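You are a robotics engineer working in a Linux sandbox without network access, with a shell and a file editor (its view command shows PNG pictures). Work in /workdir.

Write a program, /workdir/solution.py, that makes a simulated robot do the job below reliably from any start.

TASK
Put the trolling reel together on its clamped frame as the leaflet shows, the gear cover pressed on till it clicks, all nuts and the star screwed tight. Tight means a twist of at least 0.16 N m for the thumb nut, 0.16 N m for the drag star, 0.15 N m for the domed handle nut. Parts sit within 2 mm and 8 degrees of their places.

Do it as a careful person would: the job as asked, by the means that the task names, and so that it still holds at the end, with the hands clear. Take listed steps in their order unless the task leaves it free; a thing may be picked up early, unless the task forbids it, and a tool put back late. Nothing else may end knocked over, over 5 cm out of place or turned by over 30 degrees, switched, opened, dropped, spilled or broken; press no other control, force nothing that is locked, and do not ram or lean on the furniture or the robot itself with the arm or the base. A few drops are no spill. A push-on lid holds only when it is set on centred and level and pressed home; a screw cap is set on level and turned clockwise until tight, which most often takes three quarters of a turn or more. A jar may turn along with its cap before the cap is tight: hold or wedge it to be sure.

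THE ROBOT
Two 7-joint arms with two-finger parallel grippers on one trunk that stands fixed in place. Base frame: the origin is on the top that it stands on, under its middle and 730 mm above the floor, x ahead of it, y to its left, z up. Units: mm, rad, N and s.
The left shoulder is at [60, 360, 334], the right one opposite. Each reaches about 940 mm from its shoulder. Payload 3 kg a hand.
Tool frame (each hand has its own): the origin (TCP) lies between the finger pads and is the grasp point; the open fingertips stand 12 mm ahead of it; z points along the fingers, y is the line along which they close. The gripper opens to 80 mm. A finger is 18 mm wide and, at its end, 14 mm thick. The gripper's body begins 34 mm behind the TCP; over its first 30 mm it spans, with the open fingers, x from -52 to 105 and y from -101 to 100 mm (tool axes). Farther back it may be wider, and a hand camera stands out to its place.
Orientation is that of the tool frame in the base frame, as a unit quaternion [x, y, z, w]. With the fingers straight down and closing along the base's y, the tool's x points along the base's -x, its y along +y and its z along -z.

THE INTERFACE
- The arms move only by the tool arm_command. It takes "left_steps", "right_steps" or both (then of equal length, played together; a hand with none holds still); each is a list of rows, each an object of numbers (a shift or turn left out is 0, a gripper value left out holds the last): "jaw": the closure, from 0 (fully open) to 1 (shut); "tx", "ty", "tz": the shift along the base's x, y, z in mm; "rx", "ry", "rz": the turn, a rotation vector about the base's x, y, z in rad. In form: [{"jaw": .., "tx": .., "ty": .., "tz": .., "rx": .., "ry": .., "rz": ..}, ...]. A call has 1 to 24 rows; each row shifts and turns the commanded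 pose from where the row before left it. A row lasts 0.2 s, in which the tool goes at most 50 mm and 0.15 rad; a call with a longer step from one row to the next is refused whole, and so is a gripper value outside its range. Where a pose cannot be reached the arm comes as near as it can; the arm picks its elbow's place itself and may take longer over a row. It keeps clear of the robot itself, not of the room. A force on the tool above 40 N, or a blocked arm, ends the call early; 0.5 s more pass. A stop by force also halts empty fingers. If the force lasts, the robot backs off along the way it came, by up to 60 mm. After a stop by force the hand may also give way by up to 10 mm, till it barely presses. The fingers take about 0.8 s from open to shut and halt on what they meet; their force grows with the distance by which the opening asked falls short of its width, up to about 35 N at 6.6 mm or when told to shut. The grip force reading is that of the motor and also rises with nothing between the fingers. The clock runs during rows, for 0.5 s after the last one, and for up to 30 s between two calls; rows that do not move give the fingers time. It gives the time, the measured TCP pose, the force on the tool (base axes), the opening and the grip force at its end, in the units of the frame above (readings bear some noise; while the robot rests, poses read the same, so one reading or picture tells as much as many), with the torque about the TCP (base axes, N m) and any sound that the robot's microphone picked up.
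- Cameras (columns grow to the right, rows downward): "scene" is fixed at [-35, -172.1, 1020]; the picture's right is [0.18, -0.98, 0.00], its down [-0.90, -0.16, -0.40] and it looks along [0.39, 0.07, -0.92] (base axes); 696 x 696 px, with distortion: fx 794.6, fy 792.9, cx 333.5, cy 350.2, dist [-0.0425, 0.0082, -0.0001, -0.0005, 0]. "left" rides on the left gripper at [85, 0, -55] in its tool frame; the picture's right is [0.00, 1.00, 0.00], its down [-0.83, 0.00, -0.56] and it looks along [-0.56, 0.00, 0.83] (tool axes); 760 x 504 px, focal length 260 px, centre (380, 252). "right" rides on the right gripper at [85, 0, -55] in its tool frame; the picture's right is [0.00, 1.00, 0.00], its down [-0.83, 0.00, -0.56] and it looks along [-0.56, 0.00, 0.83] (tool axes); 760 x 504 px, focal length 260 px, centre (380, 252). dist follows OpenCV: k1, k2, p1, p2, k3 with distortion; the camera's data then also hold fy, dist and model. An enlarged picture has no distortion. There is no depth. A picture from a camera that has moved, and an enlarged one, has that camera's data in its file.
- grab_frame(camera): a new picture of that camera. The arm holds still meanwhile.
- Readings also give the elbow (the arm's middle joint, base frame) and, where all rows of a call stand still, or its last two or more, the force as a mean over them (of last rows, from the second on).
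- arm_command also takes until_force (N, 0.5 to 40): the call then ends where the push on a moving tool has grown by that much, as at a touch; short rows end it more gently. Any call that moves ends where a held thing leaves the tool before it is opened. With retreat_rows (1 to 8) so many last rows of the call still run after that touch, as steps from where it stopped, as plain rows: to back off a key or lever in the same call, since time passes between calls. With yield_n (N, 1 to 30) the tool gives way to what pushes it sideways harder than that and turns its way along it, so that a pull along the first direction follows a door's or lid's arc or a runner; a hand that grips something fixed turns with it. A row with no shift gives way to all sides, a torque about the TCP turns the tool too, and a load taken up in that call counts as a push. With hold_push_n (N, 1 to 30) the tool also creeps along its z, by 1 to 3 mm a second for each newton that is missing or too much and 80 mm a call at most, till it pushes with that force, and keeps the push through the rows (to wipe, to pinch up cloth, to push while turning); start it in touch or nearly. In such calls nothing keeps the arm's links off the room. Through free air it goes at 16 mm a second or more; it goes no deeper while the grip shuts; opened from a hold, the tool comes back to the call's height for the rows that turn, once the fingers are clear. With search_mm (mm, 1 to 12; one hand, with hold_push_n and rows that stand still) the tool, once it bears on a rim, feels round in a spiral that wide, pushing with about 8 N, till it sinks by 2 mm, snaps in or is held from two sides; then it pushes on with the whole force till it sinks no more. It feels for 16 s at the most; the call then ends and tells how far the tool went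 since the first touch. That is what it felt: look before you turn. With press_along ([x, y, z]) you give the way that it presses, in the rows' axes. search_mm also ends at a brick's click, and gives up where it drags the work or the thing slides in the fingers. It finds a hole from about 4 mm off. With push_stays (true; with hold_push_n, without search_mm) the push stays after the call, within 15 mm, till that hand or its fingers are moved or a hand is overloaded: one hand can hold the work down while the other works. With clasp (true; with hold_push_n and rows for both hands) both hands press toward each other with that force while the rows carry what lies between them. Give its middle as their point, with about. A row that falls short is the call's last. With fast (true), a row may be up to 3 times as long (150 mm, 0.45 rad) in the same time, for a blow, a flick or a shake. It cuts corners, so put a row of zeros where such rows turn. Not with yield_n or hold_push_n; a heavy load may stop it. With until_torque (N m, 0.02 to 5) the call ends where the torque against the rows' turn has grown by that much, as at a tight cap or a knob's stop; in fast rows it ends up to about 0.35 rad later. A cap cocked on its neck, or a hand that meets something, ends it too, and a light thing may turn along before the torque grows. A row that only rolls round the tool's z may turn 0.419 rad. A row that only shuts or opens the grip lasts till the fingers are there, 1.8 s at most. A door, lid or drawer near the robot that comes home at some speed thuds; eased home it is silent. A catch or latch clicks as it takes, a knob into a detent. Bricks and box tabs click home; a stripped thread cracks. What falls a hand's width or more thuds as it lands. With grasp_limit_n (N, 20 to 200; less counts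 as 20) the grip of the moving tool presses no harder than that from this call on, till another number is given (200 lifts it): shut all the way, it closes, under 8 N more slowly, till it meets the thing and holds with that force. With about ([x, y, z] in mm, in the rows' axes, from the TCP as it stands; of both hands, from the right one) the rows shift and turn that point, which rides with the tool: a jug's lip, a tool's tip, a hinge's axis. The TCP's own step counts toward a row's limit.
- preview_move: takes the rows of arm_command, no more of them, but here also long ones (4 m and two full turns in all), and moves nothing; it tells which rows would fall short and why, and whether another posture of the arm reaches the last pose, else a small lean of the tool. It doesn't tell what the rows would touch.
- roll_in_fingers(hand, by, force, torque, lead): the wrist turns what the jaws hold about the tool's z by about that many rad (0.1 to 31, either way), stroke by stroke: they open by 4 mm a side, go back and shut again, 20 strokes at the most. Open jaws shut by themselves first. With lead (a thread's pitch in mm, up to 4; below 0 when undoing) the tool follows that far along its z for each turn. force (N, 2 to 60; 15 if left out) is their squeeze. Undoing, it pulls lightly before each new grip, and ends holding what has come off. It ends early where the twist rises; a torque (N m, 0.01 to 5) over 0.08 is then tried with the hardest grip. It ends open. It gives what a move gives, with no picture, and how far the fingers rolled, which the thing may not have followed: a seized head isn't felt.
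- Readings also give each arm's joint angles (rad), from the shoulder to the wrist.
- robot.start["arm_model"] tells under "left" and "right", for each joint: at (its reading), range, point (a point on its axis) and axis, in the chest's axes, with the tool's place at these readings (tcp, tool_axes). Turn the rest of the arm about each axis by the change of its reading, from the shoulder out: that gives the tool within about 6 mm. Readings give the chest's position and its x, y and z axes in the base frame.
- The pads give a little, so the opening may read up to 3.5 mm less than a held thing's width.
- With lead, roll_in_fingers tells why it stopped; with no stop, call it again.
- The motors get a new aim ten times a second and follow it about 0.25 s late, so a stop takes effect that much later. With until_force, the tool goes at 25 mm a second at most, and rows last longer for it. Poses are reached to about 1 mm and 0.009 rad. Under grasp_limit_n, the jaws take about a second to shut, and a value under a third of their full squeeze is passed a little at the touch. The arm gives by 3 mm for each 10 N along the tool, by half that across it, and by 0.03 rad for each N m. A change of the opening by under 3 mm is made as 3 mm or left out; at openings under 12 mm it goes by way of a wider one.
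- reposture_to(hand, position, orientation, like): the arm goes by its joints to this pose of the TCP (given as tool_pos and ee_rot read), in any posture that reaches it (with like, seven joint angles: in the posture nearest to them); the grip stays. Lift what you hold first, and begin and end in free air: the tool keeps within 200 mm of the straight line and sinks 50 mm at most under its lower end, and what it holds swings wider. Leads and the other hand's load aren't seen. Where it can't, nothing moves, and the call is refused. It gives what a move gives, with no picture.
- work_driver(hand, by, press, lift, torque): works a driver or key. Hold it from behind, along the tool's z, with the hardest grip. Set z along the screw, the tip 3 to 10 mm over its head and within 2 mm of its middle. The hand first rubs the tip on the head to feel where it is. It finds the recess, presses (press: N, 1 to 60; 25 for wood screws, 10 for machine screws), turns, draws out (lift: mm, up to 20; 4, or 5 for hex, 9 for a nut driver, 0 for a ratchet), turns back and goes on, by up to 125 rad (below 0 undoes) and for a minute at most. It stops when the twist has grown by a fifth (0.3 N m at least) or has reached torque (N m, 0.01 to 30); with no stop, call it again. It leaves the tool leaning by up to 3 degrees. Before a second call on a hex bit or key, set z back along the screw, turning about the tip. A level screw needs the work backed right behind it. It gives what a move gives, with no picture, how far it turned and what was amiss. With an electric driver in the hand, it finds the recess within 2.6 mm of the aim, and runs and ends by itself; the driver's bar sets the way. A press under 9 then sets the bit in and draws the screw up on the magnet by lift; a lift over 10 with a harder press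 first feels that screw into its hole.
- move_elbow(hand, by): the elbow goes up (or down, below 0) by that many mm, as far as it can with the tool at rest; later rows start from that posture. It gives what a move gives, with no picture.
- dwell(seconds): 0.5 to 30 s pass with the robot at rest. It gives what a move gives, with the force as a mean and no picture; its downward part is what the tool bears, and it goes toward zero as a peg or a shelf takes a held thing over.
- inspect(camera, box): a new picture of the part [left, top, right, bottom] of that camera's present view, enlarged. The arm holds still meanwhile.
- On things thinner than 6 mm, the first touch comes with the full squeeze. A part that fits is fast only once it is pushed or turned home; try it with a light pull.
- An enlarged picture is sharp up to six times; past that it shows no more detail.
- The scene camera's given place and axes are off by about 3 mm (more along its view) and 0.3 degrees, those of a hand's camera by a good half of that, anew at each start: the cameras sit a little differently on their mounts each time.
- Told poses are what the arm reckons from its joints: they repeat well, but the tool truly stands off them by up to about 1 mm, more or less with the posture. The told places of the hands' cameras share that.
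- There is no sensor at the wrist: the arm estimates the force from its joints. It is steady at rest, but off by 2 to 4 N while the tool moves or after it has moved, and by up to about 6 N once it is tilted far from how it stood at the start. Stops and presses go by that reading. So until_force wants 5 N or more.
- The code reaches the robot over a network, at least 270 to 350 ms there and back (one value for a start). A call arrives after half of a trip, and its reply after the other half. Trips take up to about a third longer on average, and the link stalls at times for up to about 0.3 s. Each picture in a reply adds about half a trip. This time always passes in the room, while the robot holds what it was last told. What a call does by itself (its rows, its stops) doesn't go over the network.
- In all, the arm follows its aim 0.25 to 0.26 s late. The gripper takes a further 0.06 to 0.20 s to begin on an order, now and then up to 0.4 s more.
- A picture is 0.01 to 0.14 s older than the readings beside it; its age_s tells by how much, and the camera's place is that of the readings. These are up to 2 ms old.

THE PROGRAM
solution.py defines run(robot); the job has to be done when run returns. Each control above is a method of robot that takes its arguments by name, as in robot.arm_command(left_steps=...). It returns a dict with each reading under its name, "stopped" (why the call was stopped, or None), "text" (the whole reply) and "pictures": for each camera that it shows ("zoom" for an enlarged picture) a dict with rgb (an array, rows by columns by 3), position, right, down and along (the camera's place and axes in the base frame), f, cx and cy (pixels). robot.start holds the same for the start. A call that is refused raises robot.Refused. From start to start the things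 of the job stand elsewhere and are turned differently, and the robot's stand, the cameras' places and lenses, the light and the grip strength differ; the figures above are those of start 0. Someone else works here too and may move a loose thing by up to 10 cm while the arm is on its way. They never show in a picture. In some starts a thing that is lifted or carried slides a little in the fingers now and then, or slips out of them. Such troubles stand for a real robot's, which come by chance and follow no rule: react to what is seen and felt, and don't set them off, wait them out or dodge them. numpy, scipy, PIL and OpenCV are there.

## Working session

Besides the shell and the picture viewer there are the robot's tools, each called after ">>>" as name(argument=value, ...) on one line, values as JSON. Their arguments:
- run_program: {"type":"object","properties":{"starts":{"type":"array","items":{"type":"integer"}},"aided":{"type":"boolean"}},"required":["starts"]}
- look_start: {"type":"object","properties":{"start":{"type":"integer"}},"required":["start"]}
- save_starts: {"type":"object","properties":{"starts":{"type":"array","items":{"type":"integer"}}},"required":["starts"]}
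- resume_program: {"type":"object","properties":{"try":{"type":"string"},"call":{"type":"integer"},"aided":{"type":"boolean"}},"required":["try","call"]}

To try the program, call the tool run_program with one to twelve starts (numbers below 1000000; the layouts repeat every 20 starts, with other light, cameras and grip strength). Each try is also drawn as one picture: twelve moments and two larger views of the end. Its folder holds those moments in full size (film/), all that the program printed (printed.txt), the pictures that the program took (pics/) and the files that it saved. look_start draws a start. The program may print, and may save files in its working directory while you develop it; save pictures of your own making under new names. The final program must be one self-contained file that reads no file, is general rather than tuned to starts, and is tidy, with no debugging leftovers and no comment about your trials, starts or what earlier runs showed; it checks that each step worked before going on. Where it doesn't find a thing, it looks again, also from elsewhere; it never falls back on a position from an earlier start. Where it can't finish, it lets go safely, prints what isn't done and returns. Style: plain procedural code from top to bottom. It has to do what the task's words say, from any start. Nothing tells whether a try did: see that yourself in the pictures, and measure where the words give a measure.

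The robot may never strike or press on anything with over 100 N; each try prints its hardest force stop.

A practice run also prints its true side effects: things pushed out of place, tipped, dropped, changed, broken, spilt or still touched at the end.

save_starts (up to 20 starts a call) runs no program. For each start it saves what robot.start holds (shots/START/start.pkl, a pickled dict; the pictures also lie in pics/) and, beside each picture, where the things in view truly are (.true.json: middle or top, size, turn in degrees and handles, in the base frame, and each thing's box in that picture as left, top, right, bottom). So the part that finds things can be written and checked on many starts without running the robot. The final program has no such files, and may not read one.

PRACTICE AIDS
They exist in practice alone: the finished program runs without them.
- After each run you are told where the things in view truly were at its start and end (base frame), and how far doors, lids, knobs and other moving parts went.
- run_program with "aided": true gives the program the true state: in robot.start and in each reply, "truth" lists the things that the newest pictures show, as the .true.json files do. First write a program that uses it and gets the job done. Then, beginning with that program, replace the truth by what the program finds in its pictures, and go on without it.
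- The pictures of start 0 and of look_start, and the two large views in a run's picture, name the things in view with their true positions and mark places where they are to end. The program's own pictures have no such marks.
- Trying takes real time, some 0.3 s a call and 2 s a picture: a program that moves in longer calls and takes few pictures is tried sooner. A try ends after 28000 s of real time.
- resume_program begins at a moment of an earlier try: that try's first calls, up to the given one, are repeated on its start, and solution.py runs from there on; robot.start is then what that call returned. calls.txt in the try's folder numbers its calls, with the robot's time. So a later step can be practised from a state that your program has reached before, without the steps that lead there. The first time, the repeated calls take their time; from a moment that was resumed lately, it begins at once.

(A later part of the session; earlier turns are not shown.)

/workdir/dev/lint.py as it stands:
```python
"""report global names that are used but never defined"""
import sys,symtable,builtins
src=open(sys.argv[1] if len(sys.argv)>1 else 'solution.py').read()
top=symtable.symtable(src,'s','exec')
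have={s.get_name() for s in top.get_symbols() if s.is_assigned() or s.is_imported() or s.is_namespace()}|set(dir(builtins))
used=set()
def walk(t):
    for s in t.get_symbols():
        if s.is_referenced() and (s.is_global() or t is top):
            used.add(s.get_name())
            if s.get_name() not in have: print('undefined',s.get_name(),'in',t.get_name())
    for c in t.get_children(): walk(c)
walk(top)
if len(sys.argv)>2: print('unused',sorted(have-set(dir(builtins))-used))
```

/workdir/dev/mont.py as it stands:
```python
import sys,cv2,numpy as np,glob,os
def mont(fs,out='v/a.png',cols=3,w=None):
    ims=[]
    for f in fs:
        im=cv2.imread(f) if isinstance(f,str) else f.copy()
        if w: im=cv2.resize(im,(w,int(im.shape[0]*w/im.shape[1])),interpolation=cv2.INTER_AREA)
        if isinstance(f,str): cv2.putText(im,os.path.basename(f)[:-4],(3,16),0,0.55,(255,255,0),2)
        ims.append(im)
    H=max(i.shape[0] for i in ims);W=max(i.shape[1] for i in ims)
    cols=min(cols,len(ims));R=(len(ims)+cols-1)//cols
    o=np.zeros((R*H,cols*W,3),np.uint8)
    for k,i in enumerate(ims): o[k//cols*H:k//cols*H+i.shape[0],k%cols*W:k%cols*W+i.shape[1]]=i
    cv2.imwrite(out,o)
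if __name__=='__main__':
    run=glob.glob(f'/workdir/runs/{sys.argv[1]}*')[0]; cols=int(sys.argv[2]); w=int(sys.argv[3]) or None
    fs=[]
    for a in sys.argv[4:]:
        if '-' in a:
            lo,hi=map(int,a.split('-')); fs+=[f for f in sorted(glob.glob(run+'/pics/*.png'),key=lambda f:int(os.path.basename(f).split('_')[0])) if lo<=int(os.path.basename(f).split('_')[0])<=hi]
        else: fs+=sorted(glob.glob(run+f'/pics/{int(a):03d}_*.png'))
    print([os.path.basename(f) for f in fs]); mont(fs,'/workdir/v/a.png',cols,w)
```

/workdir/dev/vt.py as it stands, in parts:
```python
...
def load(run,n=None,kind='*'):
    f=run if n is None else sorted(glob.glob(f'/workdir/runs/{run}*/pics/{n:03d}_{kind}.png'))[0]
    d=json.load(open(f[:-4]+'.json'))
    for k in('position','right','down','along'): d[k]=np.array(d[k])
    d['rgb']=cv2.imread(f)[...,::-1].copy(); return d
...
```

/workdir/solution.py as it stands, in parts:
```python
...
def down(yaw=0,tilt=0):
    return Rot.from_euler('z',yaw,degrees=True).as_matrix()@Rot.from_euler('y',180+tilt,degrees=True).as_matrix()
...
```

View /workdir/v/a.png

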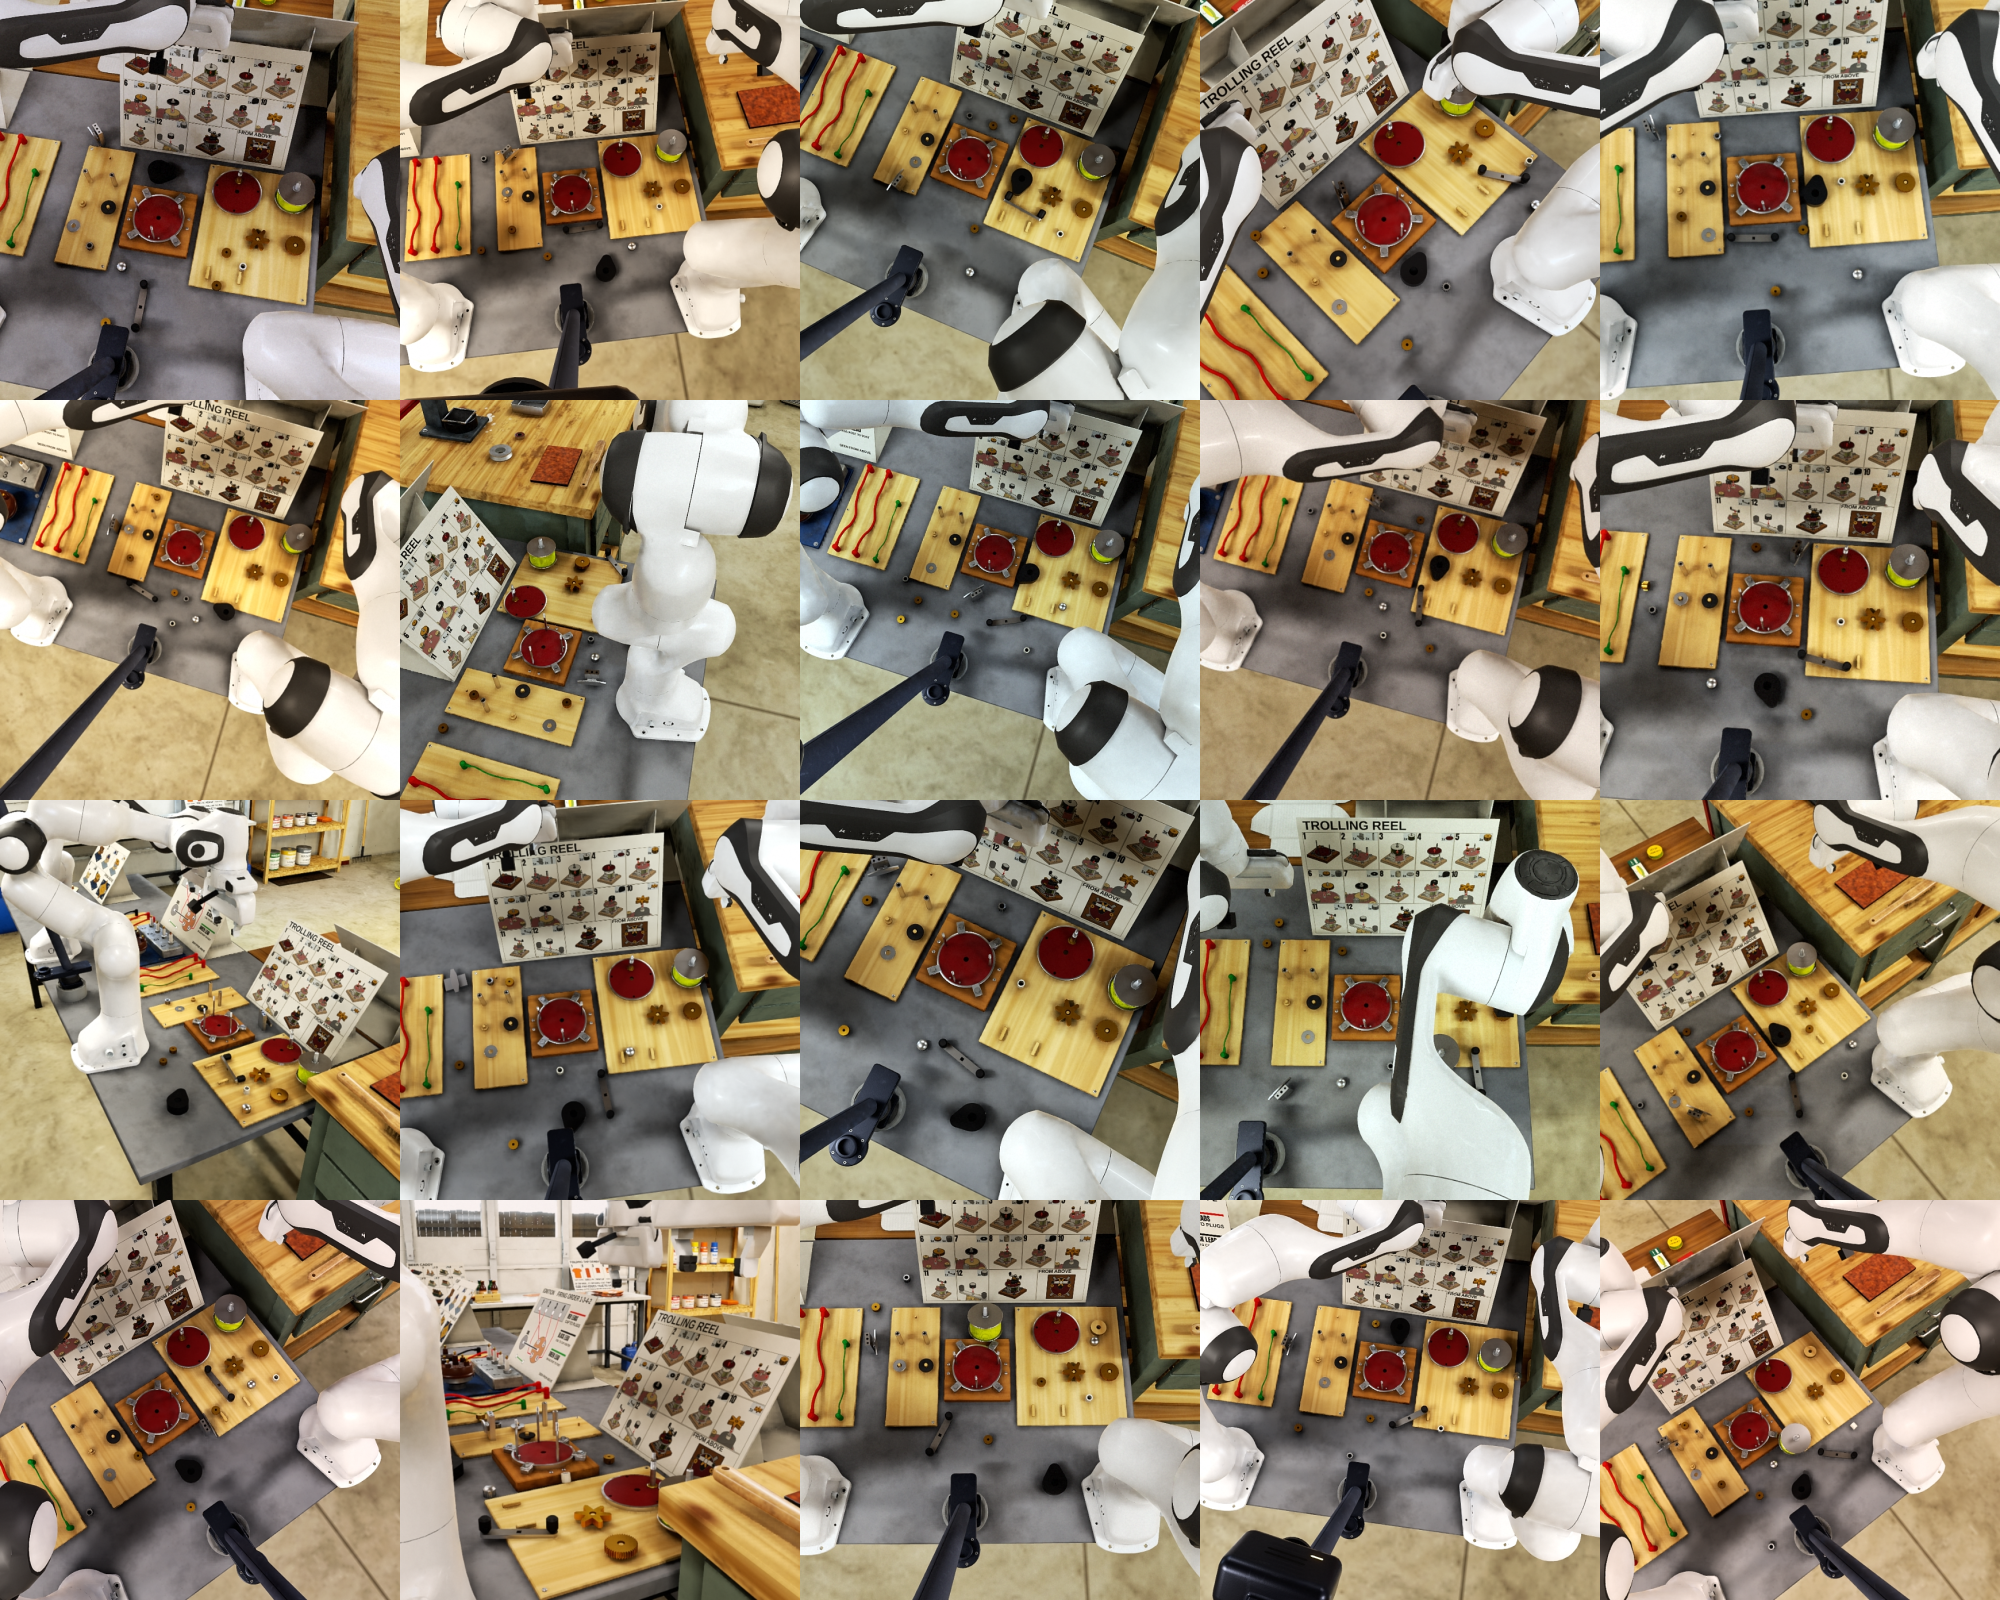

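```bash
cd /workdir; python3 dev/mont.py 004 4 480 1-134
```

```text
['001_zoom.png', '002_zoom.png', '004_zoom.png', '007_zoom.png', '008_zoom.png', '010_zoom.png', '013_zoom.png', '014_zoom.png', '022_right.png', '026_zoom.png', '029_zoom.png', '044_right.png', '047_zoom.png', '050_zoom.png', '065_right.png', '069_zoom.png', '072_zoom.png', '087_right.png', '091_zoom.png', '093_zoom.png', '108_right.png', '111_zoom.png', '114_zoom.png', '128_right.png', '132_zoom.png', '134_zoom.png']
```

View /workdir/v/a.png

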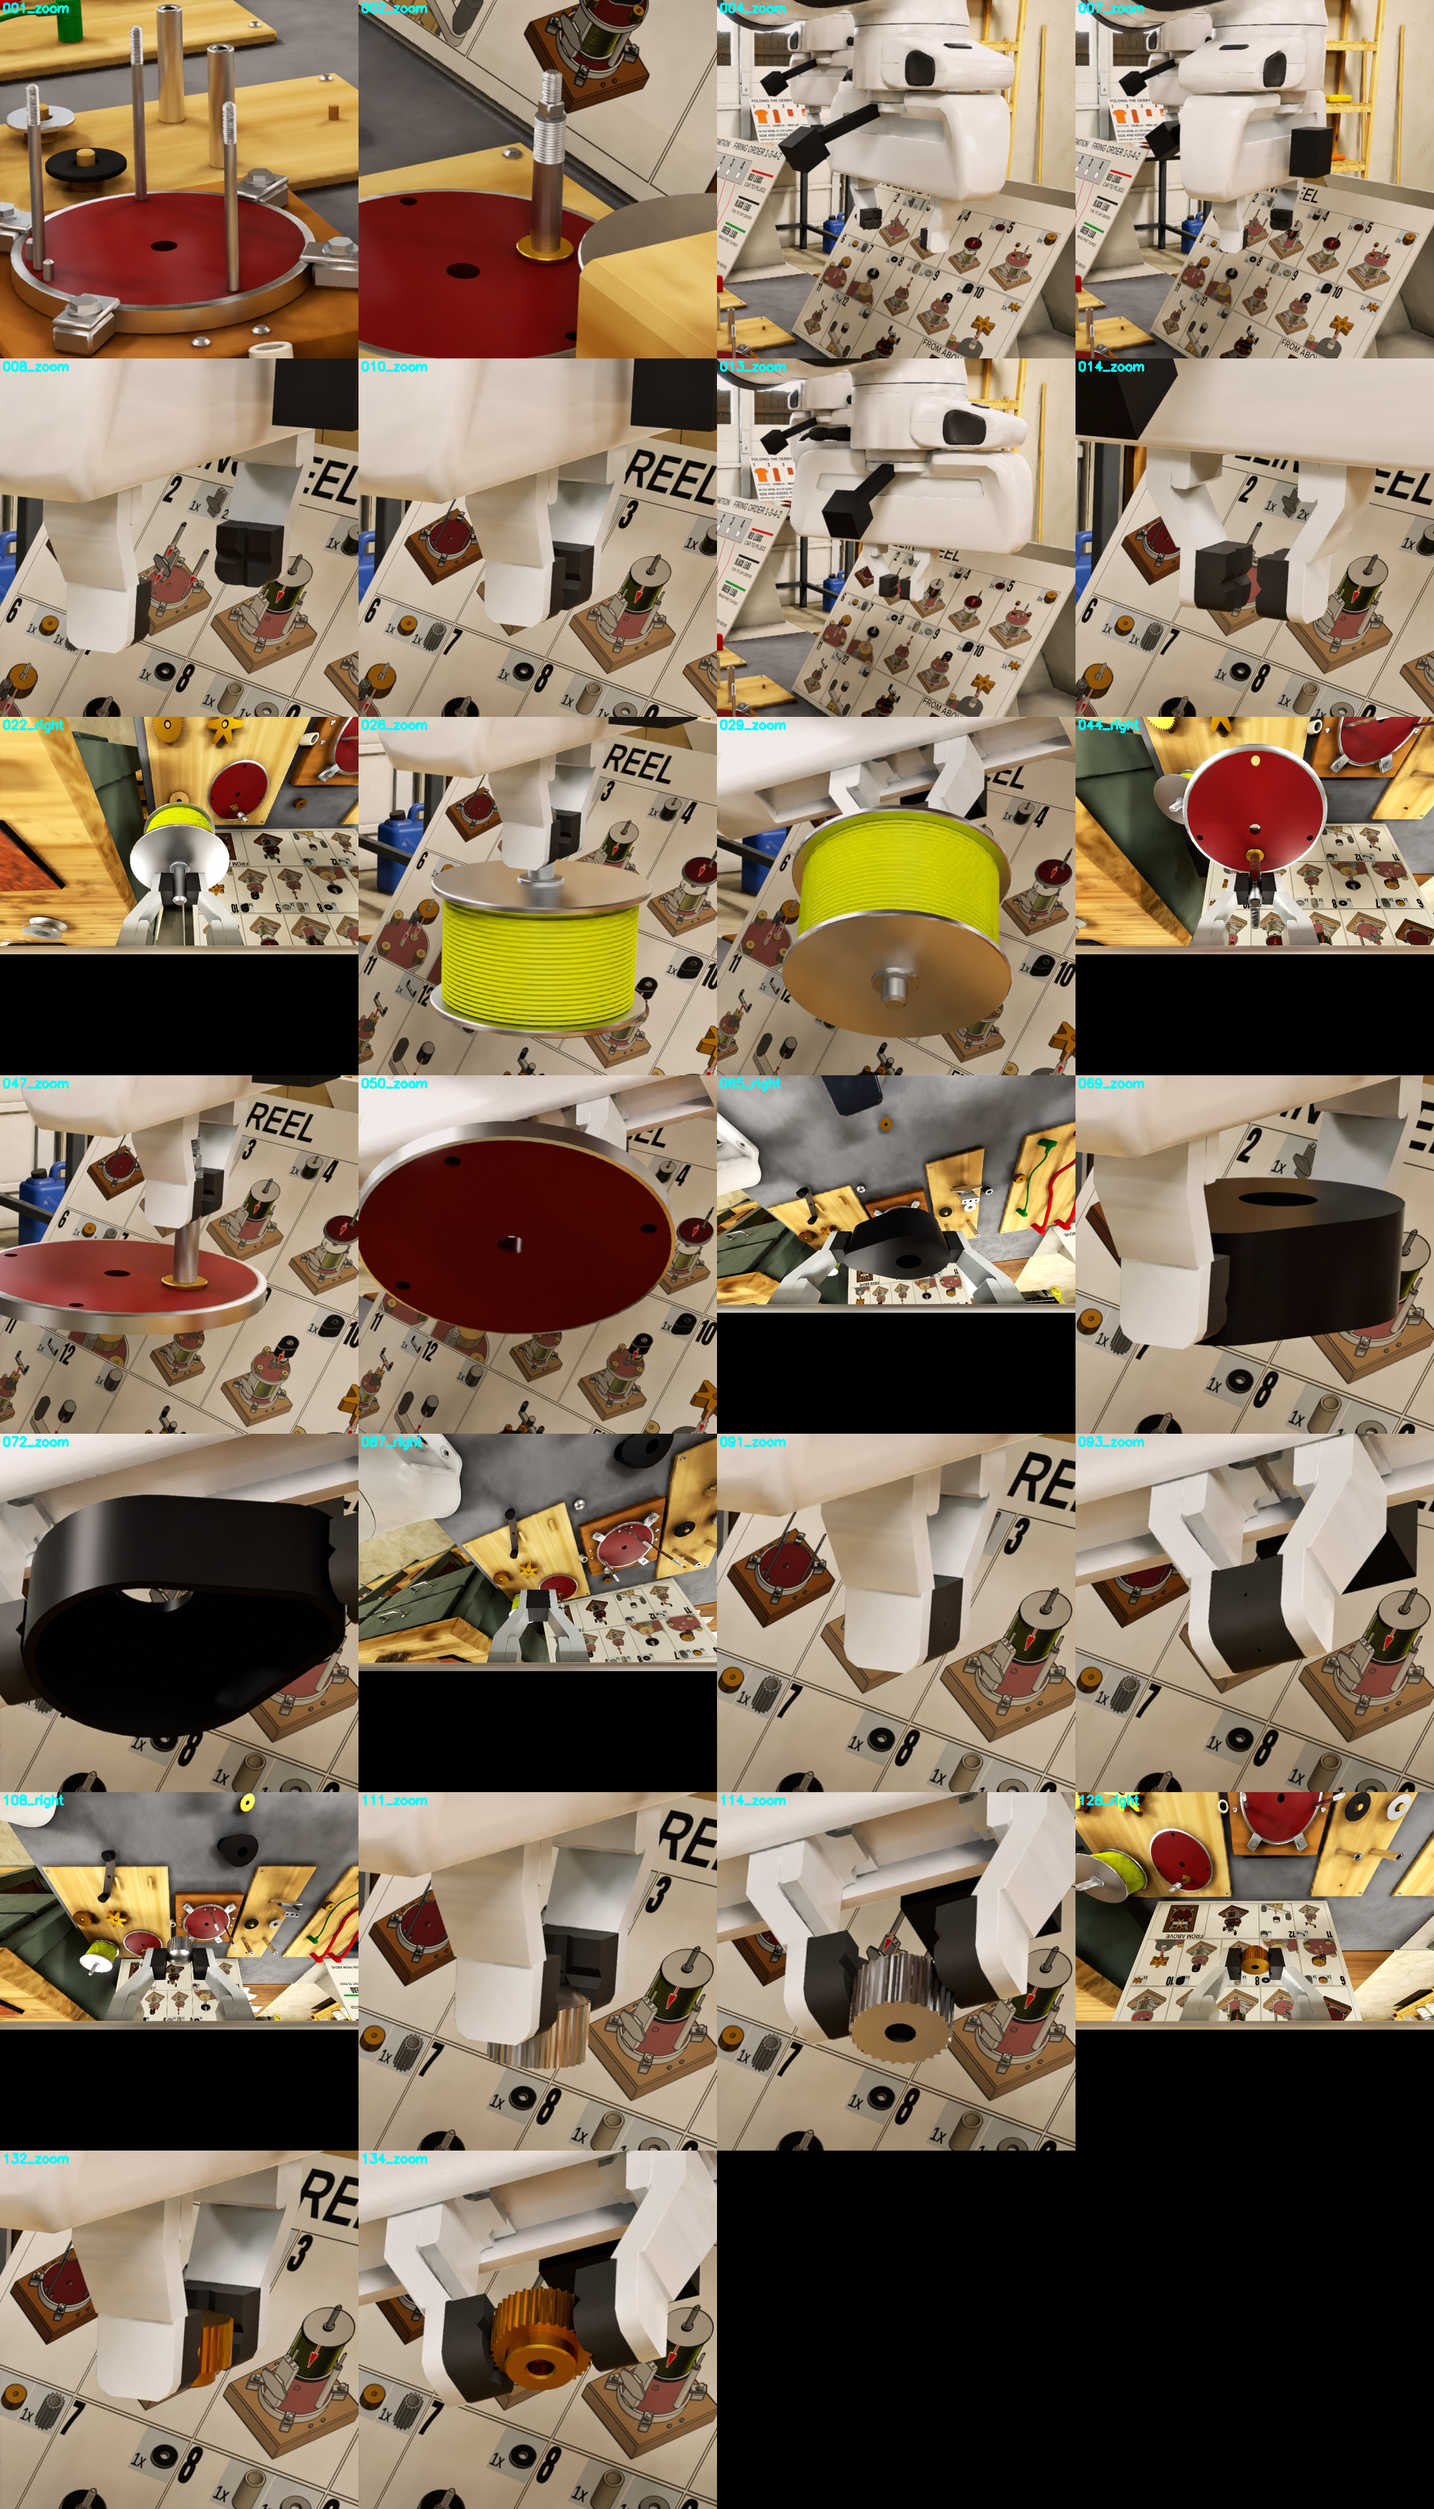

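```bash
mkdir -p /workdir/dev/src; cd /workdir/dev/src; cat > a_head.py <<'E'
"""Puts the trolling reel together on its clamped frame, in the order of the leaflet.

Every part is found by laying the edges of its model over pictures from the hand's camera. A part that lies
badly is first stood upright on a free spot. Each part is looked at again before it is gripped, while it is held
and after it is put on. Lengths are in mm, angles in rad, poses are 4 x 4 matrices in the base frame.
"""
from types import SimpleNamespace

import cv2
import numpy as np
from scipy.spatial.transform import Rotation

job = SimpleNamespace()  # what is known so far: readings, the frame's pose, the parts and the obstacle maps
DEG = np.pi / 180


class Setback(Exception):
    """A step did not work out."""


# ---------------------------------------------------------------------------------------------------- poses

def shift(x=0.0, y=0.0, z=0.0):
    pose = np.eye(4)
    pose[:3, 3] = x, y, z
    return pose


def turn(x=0.0, y=0.0, z=0.0):
    """The pose of a turn by the rotation vector (x, y, z)."""
    pose = np.eye(4)
    pose[:3, :3] = cv2.Rodrigues(np.array([x, y, z], float))[0]
    return pose


def placed(pose, points):
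    return np.asarray(points, float) @ pose[:3, :3].T + pose[:3, 3]


def inverse(pose):
    return np.linalg.inv(pose)


def difference(start, goal):
    """The shift and the rotation vector that lead from one pose to another."""
    return goal[:3, 3] - start[:3, 3], Rotation.from_matrix(goal[:3, :3] @ start[:3, :3].T).as_rotvec()


def norm(vectors):
    return np.linalg.norm(vectors, axis=-1)


def unit(vectors):
    return vectors / np.maximum(norm(vectors), 1e-9)[..., None]


def wrapped(angle, period=2 * np.pi):
    return (angle + period / 2) % period - period / 2


def grid(*axes):
    return np.stack(np.meshgrid(*axes, indexing="ij"), -1).reshape(-1, len(axes)).astype(float)


def downward(yaw, pitch=0.0):
    """The tool pointing down, pitched about its closing line. A pitch above zero lifts the camera's side."""
    return turn(z=yaw) @ turn(y=np.pi + pitch)

E
cat > d_arm.py <<'E'

# ---------------------------------------------------------------------------------------------------- the arm

CAMERA = np.array([[0, -0.8266, -0.5628, 85], [1, 0, 0, 0], [0, -0.5628, 0.8266, -55], [0, 0, 0, 1]])
MARGINS = (2, 4, 8, 16)  # clearances that a pose is graded by
MAP_CORNER, MAP_CELL, MAP_SHAPE = np.array([-300, -1200]), 2.0, (650, 1200)


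def call(name, **given):
    reply = getattr(job.robot, name)(**given)
    if "left_tool_pos" in reply:
        job.readings = reply
    return reply


def reading(name):
    return np.array(job.readings[f"{job.hand}_{name}"], float)


def tool():
    pose = shift(*reading("tool_pos"))
    pose[:3, :3] = Rotation.from_quat(reading("ee_rot")).as_matrix()
    return pose


def shoulder(hand):
    return np.add(job.arms[hand]["point"][0], job.chest)


def chain(joints):
    """For rows of joint angles: the joints' axes, points on them and the tool's poses."""
    arm = job.arms[job.hand]
    poses = np.tile(shift(*job.chest), (len(joints), 1, 1))
    axes, points = [], []
    for angles, axis, point in zip((joints - arm["at"]).T, unit(np.array(arm["axis"])), np.array(arm["point"])):
        axes.append(poses[:, :3, :3] @ axis)
        points.append(poses[:, :3, :3] @ point + poses[:, :3, 3])
        step = np.tile(np.eye(4), (len(joints), 1, 1))
        step[:, :3, :3] = Rotation.from_rotvec(np.outer(angles, axis)).as_matrix()
        step[:, :3, 3] = point - step[:, :3, :3] @ point
        poses = poses @ step
    home = shift(*arm["tcp"])
    home[:3, :3] = np.transpose(arm["tool_axes"])
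    return np.stack(axes, 1), np.stack(points, 1), poses @ home


def postures(poses):
    """Joint angles with the elbow up for tool poses, and whether they reach them with some travel to spare."""
    poses = np.reshape(poses, (-1, 4, 4))
    side = 1 if job.hand == "right" else -1
    wrist = poses[:, :3, 3] - 207 * poses[:, :3, 2] - shoulder(job.hand)
    bearing = np.arctan2(wrist[:, 1], wrist[:, 0])
    joints = np.tile([0, 0.1, 0, 2.1, 0, 0.9, 0], (len(poses), 1))
    joints[:, 0] = side * bearing
    joints[:, 6] = side * (bearing - np.arctan2(-poses[:, 0, 1], poses[:, 1, 1]))
    for _ in range(20):
        axes, points, reached = chain(joints)
        error = np.c_[(poses - reached)[:, :3, 3] / 300,
                      Rotation.from_matrix(poses[:, :3, :3] @ reached[:, :3, :3].transpose(0, 2, 1)).as_rotvec(),
                      -joints[:, 2]]
        slopes = np.concatenate([np.cross(axes, reached[:, None, :3, 3] - points) / 300, axes,
                                 np.tile(np.eye(7)[:, 2:3], (len(poses), 1, 1))], 2)
        step = np.linalg.solve(slopes @ slopes.transpose(0, 2, 1) + 1e-3 * np.eye(7), slopes @ error[..., None])[..., 0]
        joints += step / np.maximum(1, np.abs(step).max(1, keepdims=True) / 0.5)
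    low, high = np.transpose(job.arms[job.hand]["range"])
    middle = (low[6] + high[6]) / 2
    joints[:, 6] = middle + wrapped(joints[:, 6] - middle)
    inside = (joints > low + [0.1, 0.1, 0, 0.55, 1.0, 0.7, 0.08]) & (joints < high - [0.1, 0.1, 0, 0.1, 1.0, 0.1, 0.08])
    return joints, inside.all(1) & (norm(error) < 0.01)


def box_skin(low, high, spacing=6.0):
    points = grid(*[np.linspace(a, b, int(np.ceil((b - a) / spacing)) + 1) for a, b in zip(low, high)])
    return points[((points == low) | (points == high)).any(1)]


HAND_BOXES = [((-21, -101, -64), (21, 101, -34)), ((-32, -103, -104), (32, 103, -50)), ((-52, -22, -104), (-32, 22, -60)),
              ((32, -8, -92), (70, 8, -58)), ((66, -14, -80), (105, 14, -36))]
HAND_POINTS = np.vstack([box_skin(*box) for box in HAND_BOXES])


def finger_boxes(opening):
    one = [((-9, 0, -8), (9, 14, 12)), ((-10.5, 5, -20), (10.5, 20, -8)), ((-10.5, 5, -34), (10.5, 27, -20))]
    return [np.sort((np.array(box, float) + [0, opening / 2, 0]) * [1, side, 1], 0) for box in one for side in (1, -1)]


def cells(points):
    index = np.rint((points[..., :2] - MAP_CORNER) / MAP_CELL).astype(int)
    return index[..., 0].clip(0, MAP_SHAPE[0] - 1), index[..., 1].clip(0, MAP_SHAPE[1] - 1)


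def widened(heights, margin):
    size = 2 * round(margin / MAP_CELL) + 1
    return cv2.dilate(heights, cv2.getStructuringElement(cv2.MORPH_ELLIPSE, (size, size)))


def headroom(heights, poses, points):
    """How far the lowest of the points stays above the height map, for each pose."""
    world = points @ poses[:, :3, :3].transpose(0, 2, 1) + poses[:, None, :3, 3]
    return (world[..., 2] - heights[cells(world)]).min(1)


def clearance(poses, joints, opening, load=None):
    """The widest of MARGINS by which hand, arm and load pass all obstacles in each pose, or 0."""
    poses = np.reshape(poses, (-1, 4, 4))
    fingers = np.vstack([box_skin(*box, 4.0) for box in finger_boxes(opening)])
    points = chain(joints)[1]
    links = np.stack([poses[:, :3, 3] - reach * poses[:, :3, 2] for reach in (140, 210)]
                     + [points[:, 3] + share * (points[:, 4] - points[:, 3]) for share in (0.25, 0.5, 0.75, 1)], 1)
    free = (links[..., 2] - job.link_map[cells(links)] > 70).all(1)
    grade = np.zeros(len(poses))
    for margin in MARGINS:
        for shape, above in ((fingers, -1 if margin < 16 else 8), (HAND_POINTS, min(margin, 8)), (load, min(margin, 8))):
            if shape is not None and free.any():
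                free[free] = headroom(job.maps[margin], poses[free], shape) > above
        grade[free] = margin
    return grade


def rows_between(start, goal, pace=48.0, swing=0.145):
    move, spin = difference(start, goal)
    count = max(1, int(np.ceil(max(norm(move) / pace, norm(spin) / swing))))
    return [dict(zip(("tx", "ty", "tz", "rx", "ry", "rz"), np.r_[move, spin] / count)) for _ in range(count)]


def play(rows, **how):
    """Runs rows of any number. The reply is that of the last call; a stop ends them."""
    for first in range(0, len(rows), 24):
        reply = call("arm_command", **{job.hand + "_steps": rows[first:first + 24]}, **how)
        if reply["stopped"]:
            break
    return reply


def move_to(goal, **how):
    return play(rows_between(tool(), goal), **how)


def raised(pose, height):
    return shift(z=max(0.0, height - pose[2, 3])) @ pose


def route(start, goal, opening, load):
    """Waypoints: straight up, across by the joints at the lowest clear height, and straight down."""
    for height in (0, 70, 110, 150, 190, 230, 280, 340, 400):
        ends = [raised(start, height), raised(goal, height)]
        joints, reached = postures(ends)
        if not reached[1]:
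            continue
        if not reached[0]:
            if ends[0][2, 3] > start[2, 3]:
                continue
            joints[0] = reading("joint angles")
        sweep = joints[0] + np.linspace(0, 1, 61)[:, None] * (joints[1] - joints[0])
        across = chain(sweep)[2]
        from_ends = np.minimum(*[norm(across[:, :3, 3] - end[:3, 3]) + 100 * norm(across[:, :3, 0] - end[:3, 0])
                                 for end in (start, goal)])
        if (clearance(across, sweep, opening, load) >= np.where(from_ends > 30, 16, 2)).all():
            stops = [ends[0]]
            for here, after in zip(across[1:-1], across[2:]):
                move, spin = difference(stops[-1], after)
                if norm(move) > 48 or norm(spin) > 0.145:
                    stops.append(here)
            return stops + [ends[1], goal], joints[1]
    raise Setback("no clear way for the hand")


def travel(goal, opening=None, load=None):
    """Takes the tool to a pose by a clear way. The fingers go to the opening meanwhile."""
    start = tool()
    stops, joints = route(start, goal, max(opening or 0, reading("grip_width")), load)
    rows = []
    for here, after in zip([start] + stops, stops):
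        if not np.allclose(here, after):
            rows += rows_between(here, after)
    if opening is not None:
        rows = rows or [{}]
        rows[len(rows) // 2]["jaw"] = 1 - opening / 80
    if rows and play(rows)["stopped"]:
        raise Setback("the hand was stopped on its way")
    move, spin = difference(tool(), goal)
    if norm(move) > 4 or norm(spin) > 0.03:
        raise Setback("the arm fell short")

E
cat > ../survey1.py <<'E'

def fixtures():
    H=np.zeros(MAP_SHAPE,np.float32)
    X,Y=np.meshgrid(MAP_CORNER[0]+MAP_CELL*np.arange(MAP_SHAPE[0]),MAP_CORNER[1]+MAP_CELL*np.arange(MAP_SHAPE[1]),indexing='ij')
    x,y=X-job.frame[0,3],Y-job.frame[1,3]
    H[(x>-300)&(x<270)&(y>-360)&(y<300)]=105
    H=np.maximum(H,np.where((x>183)&(y<150)&(y>-276),np.minimum((x-183)*1.73,275),0))
    H=np.maximum(H,np.where((x>183)&(y>440),np.minimum((x-183)*1.73,275),0))
    H[(x>-15)&(y<-400)]=170
    H[(X<40)&(abs(Y)<90)]=500
    for s in(360,-360): H[np.hypot(X-60,Y-s)<75]=420
    H=H.astype(np.float32)
    job.maps={m:widened(H,m) for m in MARGINS};job.link_map=cv2.dilate(np.where(H==420,0,H).astype(np.float32),np.ones((51,51),np.uint8))
def project(cam,P):
    d=placed(inverse(cam),P);return 259.6*d[...,:2]/d[...,2:]+[380,252]
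def run(robot):
    import time
    job.robot=robot;job.readings=robot.start;job.arms=robot.start['arm_model'];job.chest=np.array(robot.start['chest position'])
    T=robot.start['truth']
    g=[t for t in T if t['name']=='main gear'] or [t for t in T if t['name']=='black drag washer']
    fy=g[0]['centre'][1]+(322 if g[0]['name']=='main gear' else -125)
    job.frame=shift(340,fy,0);fixtures()
    t0=time.time()
    def log(tag,goal):
        q=postures([goal])[0][0]
        print(tag,'t',job.readings['clock'],'real %.0f'%(time.time()-t0),np.round(goal[:3,3]),'err',np.round(difference(goal,tool())[0],1),'dq',np.round(reading('joint angles')-q,2),'q',np.round(q,2))
    job.hand='left';goal=shift(250,720,400)@downward(60*DEG);travel(goal);log('park',goal)
    job.hand='right'
    for ix,x in enumerate((110,300,490)):
        for y in (-250,0,250)[::1 if ix%2==0 else -1]:
            best=None
            opts=[]
            for dx in (0,40,80,120,160):
              for yaw in np.arange(0,360,15)*DEG:
                for pitch in (15,25,35,45):
                    R=downward(yaw,pitch*DEG)
                    c=np.array([x,fy+y,330.]);out=unit((c-shoulder('right'))*[1,1,0]);r=norm((c-shoulder('right'))[:2])
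                    c=c+dx*(out*(1 if r<450 else -1) if x>200 or r<300 else np.array([1,0,0]))
                    opts.append((shift(*(c-placed(R,CAMERA[:3,3])))@R,dx/40+abs(pitch-30)/30))
            P=np.array([o[0] for o in opts]);q,ok=postures(P)
            cost=np.array([o[1] for o in opts])+np.abs(q-reading('joint angles')).max(1)+.3*np.abs(np.sin(np.arctan2(P[:,0,1],P[:,1,1])))
            ok[ok]=clearance(P[ok],q[ok],0)>=16
            for i in np.argsort(np.where(ok,cost,99))[:5]:
                try: travel(P[i],0);break
                except Setback as e: print('setback',e,job.readings['text'][-400:]);log('fail',P[i])
            log('view',P[i])
            u=project(tool()@CAMERA,[x,fy+y,0]);u=np.clip(u,[190,126],[570,378])
            robot.inspect(camera='right',box=[int(u[0]-190),int(u[1]-126),int(u[0]+190),int(u[1]+126)])
    for z,yaws in ((240,(180,0)),(140,(0,90,180,-60))):
        for yaw in yaws:
            goal=shift(340,fy,z)@downward(yaw*DEG)
            try: travel(goal,80)
            except Setback as e: print('setback',e)
            log('cal',goal)
            u=project(tool()@CAMERA,placed(job.frame,grid([-62,62],[-62,62],[30,103])))
            lo,hi=np.maximum(u.min(0),0),np.minimum(u.max(0),[760,504])
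            robot.inspect(camera='right',box=[int(v) for v in (*lo,*hi)])
    print('real',time.time()-t0)
E
cd /workdir; cat dev/src/a_head.py dev/src/d_arm.py dev/survey1.py > solution.py; python3 dev/lint.py
cat > dev/mock.py <<'E'
"""kinematic stand-in for the robot: rows are followed exactly"""
import pickle,json,numpy as np,importlib.util,sys,glob
from scipy.spatial.transform import Rotation as Rot
def module(path='/workdir/solution.py'):
    sp=importlib.util.spec_from_file_location('sol',path);m=importlib.util.module_from_spec(sp);sp.loader.exec_module(m);return m
def truth(n):
    T={}
    for f in glob.glob(f'/workdir/shots/{n}/pics/*.true.json'):
        d=json.load(open(f)); d=d if isinstance(d,list) else d.get('things',d)
        for t in d: T[(t['name'],tuple(t['centre']))]=t
    return list(T.values())
class Mock:
    class Refused(Exception): pass
    def __init__(s,n,m):
        s.start=pickle.load(open(f'/workdir/shots/{n}/start.pkl','rb'));s.start['truth']=truth(n);s.r=dict(s.start);s.m=m;s.calls=0
    def arm_command(s,**k):
        r=s.r=dict(s.r);s.calls+=1
        for h in('left','right'):
            rows=k.get(h+'_steps')
            if not rows: continue
            assert len(rows)<=24
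            p=np.array(r[h+'_tool_pos'],float);R=Rot.from_quat(r[h+'_ee_rot'])
            for w in rows:
                d=np.array([w.get(a,0) for a in('tx','ty','tz')]);v=np.array([w.get(a,0) for a in('rx','ry','rz')])
                assert np.linalg.norm(d)<=50 and np.linalg.norm(v)<=.419
                p+=d;R=Rot.from_rotvec(v)*R
                if 'jaw' in w: r[h+'_grip_width']=80*(1-w['jaw'])
            r[h+'_tool_pos']=p;r[h+'_ee_rot']=R.as_quat();r['clock']=round(r['clock']+.2*len(rows)+.8,1)
            s.m.job.readings=r;r[h+'_joint angles']=s.m.postures([s.m.tool()])[0][0]
        return r
    def inspect(s,**k): return {}
if __name__=='__main__':
    for n in sys.argv[1:]:
        m=module();m.run(Mock(int(n),m))
E
python3 dev/mock.py 1 6
```

```text
park t 4.8 real 0 [250. 720. 400.] err [0. 0. 0.] dq [-0.  0. -0. -0.  0.  0.  0.] q [-1.08 -0.47  0.    2.37 -0.    1.24 -0.04]
view t 8.0 real 1 [ 157. -214.  236.] err [0. 0. 0.] dq [-0.  0. -0.  0. -0.  0.  0.] q [ 0.91 -0.66  0.    2.92  0.07  1.5   0.09]
view t 9.8 real 1 [147. -15. 236.] err [0. 0. 0.] dq [ 0.  0.  0. -0.  0.  0.  0.] q [ 1.11 -0.2   0.    2.55  0.47  1.26  0.59]
view t 11.6 real 2 [147. 215. 236.] err [0. 0. 0.] dq [ 0. -0. -0.  0.  0. -0. -0.] q [1.27 0.25 0.   2.04 0.74 1.02 1.08]
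view t 13.4 real 3 [347. 198. 244.] err [0. 0. 0.] dq [ 0.  0.  0. -0. -0.  0.  0.] q [ 0.99  0.35 -0.    1.85  0.51  1.03  1.23]
view t 15.4 real 4 [352. -39. 244.] err [0. 0. 0.] dq [ 0. -0.  0.  0.  0.  0.  0.] q [ 0.7  -0.08 -0.    2.38  0.39  1.13  0.74]
view t 17.4 real 5 [ 354. -275.  244.] err [0. 0. 0.] dq [ 0. -0.  0.  0. -0.  0.  0.] q [ 0.23 -0.36 -0.    2.64  0.1   1.28  0.18]
view t 19.2 real 5 [ 544. -275.  244.] err [0. 0. 0.] dq [-0.  0. -0.  0.  0.  0.  0.] q [0.15 0.19 0.   2.02 0.06 1.37 0.12]
view t 21.2 real 6 [544. -25. 244.] err [0. 0. 0.] dq [-0. -0. -0.  0.  0. -0.  0.] q [0.53 0.43 0.   1.66 0.22 1.43 0.46]
view t 23.0 real 7 [523. 206. 236.] err [0. 0. 0.] dq [-0.  0.  0. -0. -0.  0.  0.] q [ 0.74  0.82 -0.    1.12  0.58  1.44  1.11]
cal t 30.6 real 7 [340. -25. 240.] err [0. 0. 0.] dq [-0.  0. -0. -0.  0. -0. -0.] q [ 0.87 -0.2   0.    2.55  0.    0.79 -2.27]
cal t 38.2 real 7 [340. -25. 240.] err [0. 0. 0.] dq [-0.  0. -0. -0. -0.  0. -0.] q [ 0.87 -0.2   0.    2.55  0.    0.79  0.87]
cal t 39.6 real 7 [340. -25. 140.] err [0. 0. 0.] dq [-0. -0. -0.  0.  0. -0.  0.] q [ 0.87  0.04 -0.    2.61  0.    0.49  0.87]
cal t 42.8 real 7 [340. -25. 140.] err [0. 0. 0.] dq [-0. -0. -0.  0.  0. -0. -0.] q [ 0.87  0.04  0.    2.61  0.    0.49 -0.7 ]
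cal t 46.0 real 7 [340. -25. 140.] err [0. 0. 0.] dq [ 0.  0. -0. -0. -0.  0.  0.] q [ 0.87  0.04 -0.    2.61  0.    0.49 -2.27]
cal t 53.6 real 7 [340. -25. 140.] err [0. 0. 0.] dq [-0. -0. -0. -0.  0.  0. -0.] q [ 0.87  0.04 -0.    2.61  0.    0.49  1.92]
real 7.450559139251709
park t 6.8 real 0 [250. 720. 400.] err [0. 0. 0.] dq [-0.  0. -0. -0.  0.  0. -0.] q [-1.09 -0.47  0.    2.37  0.    1.24 -0.04]
view t 8.4 real 1 [ 162. -661.  244.] err [0. 0. 0.] dq [ 0.  0. -0. -0. -0. -0.  0.] q [-1.05 -0.53  0.    2.84 -0.5   1.02 -1.  ]
view t 10.6 real 1 [ 153. -467.  231.] err [0. 0. 0.] dq [ 0.  0. -0.  0. -0. -0.  0.] q [-0.69 -0.62  0.    2.94 -0.12  1.6  -0.12]
view t 14.2 real 2 [ 147. -165.  236.] err [ 0.  0. -0.] dq [ 0.  0. -0. -0. -0. -0.  0.] q [ 0.86 -0.62 -0.    2.9   0.33  1.4   0.45]
view t 16.0 real 3 [ 354. -175.  244.] err [0. 0. 0.] dq [-0. -0.  0.  0. -0.  0. -0.] q [ 0.47 -0.25 -0.    2.55  0.2   1.24  0.36]
view t 18.0 real 3 [ 338. -425.  236.] err [0. 0. 0.] dq [ 0. -0.  0.  0. -0.  0.  0.] q [-0.17 -0.27 -0.    2.6  -0.1   1.42 -0.12]
view t 20.0 real 4 [ 338. -675.  236.] err [0. 0. 0.] dq [ 0.  0. -0.  0. -0.  0.  0.] q [-0.69  0.03 -0.    2.28 -0.38  1.35 -0.5 ]
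view t 21.8 real 5 [ 537. -648.  244.] err [0. 0. 0.] dq [ 0. -0.  0.  0. -0. -0.  0.] q [-0.43  0.26  0.    1.94 -0.38  1.23 -0.78]
view t 23.8 real 6 [ 537. -398.  244.] err [0. 0. 0.] dq [ 0.  0.  0. -0. -0.  0.  0.] q [ 0.    0.12  0.    2.12 -0.22  1.29 -0.42]
view t 25.8 real 6 [ 537. -148.  244.] err [0. 0. 0.] dq [ 0.  0.  0. -0. -0.  0.  0.] q [ 0.43  0.27  0.    1.89 -0.04  1.41 -0.08]
cal t 31.0 real 7 [ 340. -425.  240.] err [0. 0. 0.] dq [-0. -0. -0.  0.  0. -0. -0.] q [-0.23 -0.74  0.    2.99  0.    0.89 -3.37]
cal t 39.0 real 7 [ 340. -425.  240.] err [0. 0. 0.] dq [ 0. -0.  0.  0. -0. -0.  0.] q [-0.23 -0.74 -0.    2.99  0.    0.89 -0.23]
cal t 40.6 real 7 [ 340. -425.  140.] err [0. 0. 0.] dq [ 0. -0. -0.  0. -0. -0.  0.] q [-0.23 -0.38  0.    3.08  0.    0.45 -0.23]
cal t 45.0 real 7 [ 340. -425.  140.] err [0. 0. 0.] dq [-0. -0.  0.  0. -0. -0.  0.] q [-0.23 -0.38 -0.    3.08  0.    0.45 -1.8 ]
cal t 49.4 real 7 [ 340. -425.  140.] err [0. 0. 0.] dq [-0. -0.  0. -0.  0.  0. -0.] q [-0.23 -0.38 -0.    3.08  0.    0.45 -3.37]
cal t 58.2 real 8 [ 340. -425.  140.] err [0. 0. 0.] dq [-0.  0.  0. -0.  0.  0. -0.] q [-0.23 -0.38  0.    3.08  0.    0.45  0.82]
real 7.561546802520752
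```

```bash
cd /workdir
python3 - <<'E'
import re
p='dev/src/d_arm.py';s=open(p).read()
s=s.replace("np.linspace(0, 1, 61)[:, None] * (joints[1] - joints[0])","np.linspace(0, 1, 121)[:, None] * (joints[1] - joints[0])")
s=s.replace("""    rows = []
    for here, after in zip([start] + stops, stops):
        if not np.allclose(here, after):
            rows += rows_between(here, after)
""","""    rows = []
    for leg in ([start, stops[0]], stops[:-1], stops[-2:]):
        steps = [row for pair in zip(leg, leg[1:]) if not np.allclose(*pair) for row in rows_between(*pair)]
        rows += ([{"tz": 0.0}] if rows and steps else []) + steps  # a still row keeps the corner from being cut
""").replace("rows = rows or [{}]","rows = rows or [{\"tz\": 0.0}]")
open(p,'w').write(s)
p='dev/survey1.py';s=open(p).read()
s=s.replace("shift(250,720,400)","shift(300,640,400)")
s=s.replace("goal=shift(340,fy,z)@","c=np.array([280,fy+360]);c=c*max(1,335/norm(c))+[60,-360];goal=shift(*c,z)@")
s=s.replace("((240,(180,0)),(140,(0,90,180,-60)))","((240,(0,150)),(140,(150,60,-30)))").replace("downward(yaw*DEG)\n            try","downward(yaw*DEG+np.arctan2(c[1]+360,c[0]-60))\n            try")
open(p,'w').write(s)
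E
cat dev/src/a_head.py dev/src/d_arm.py dev/survey1.py > solution.py; python3 dev/lint.py; python3 dev/mock.py 1 6 3 17 | grep -c setb
```

```text
0
```

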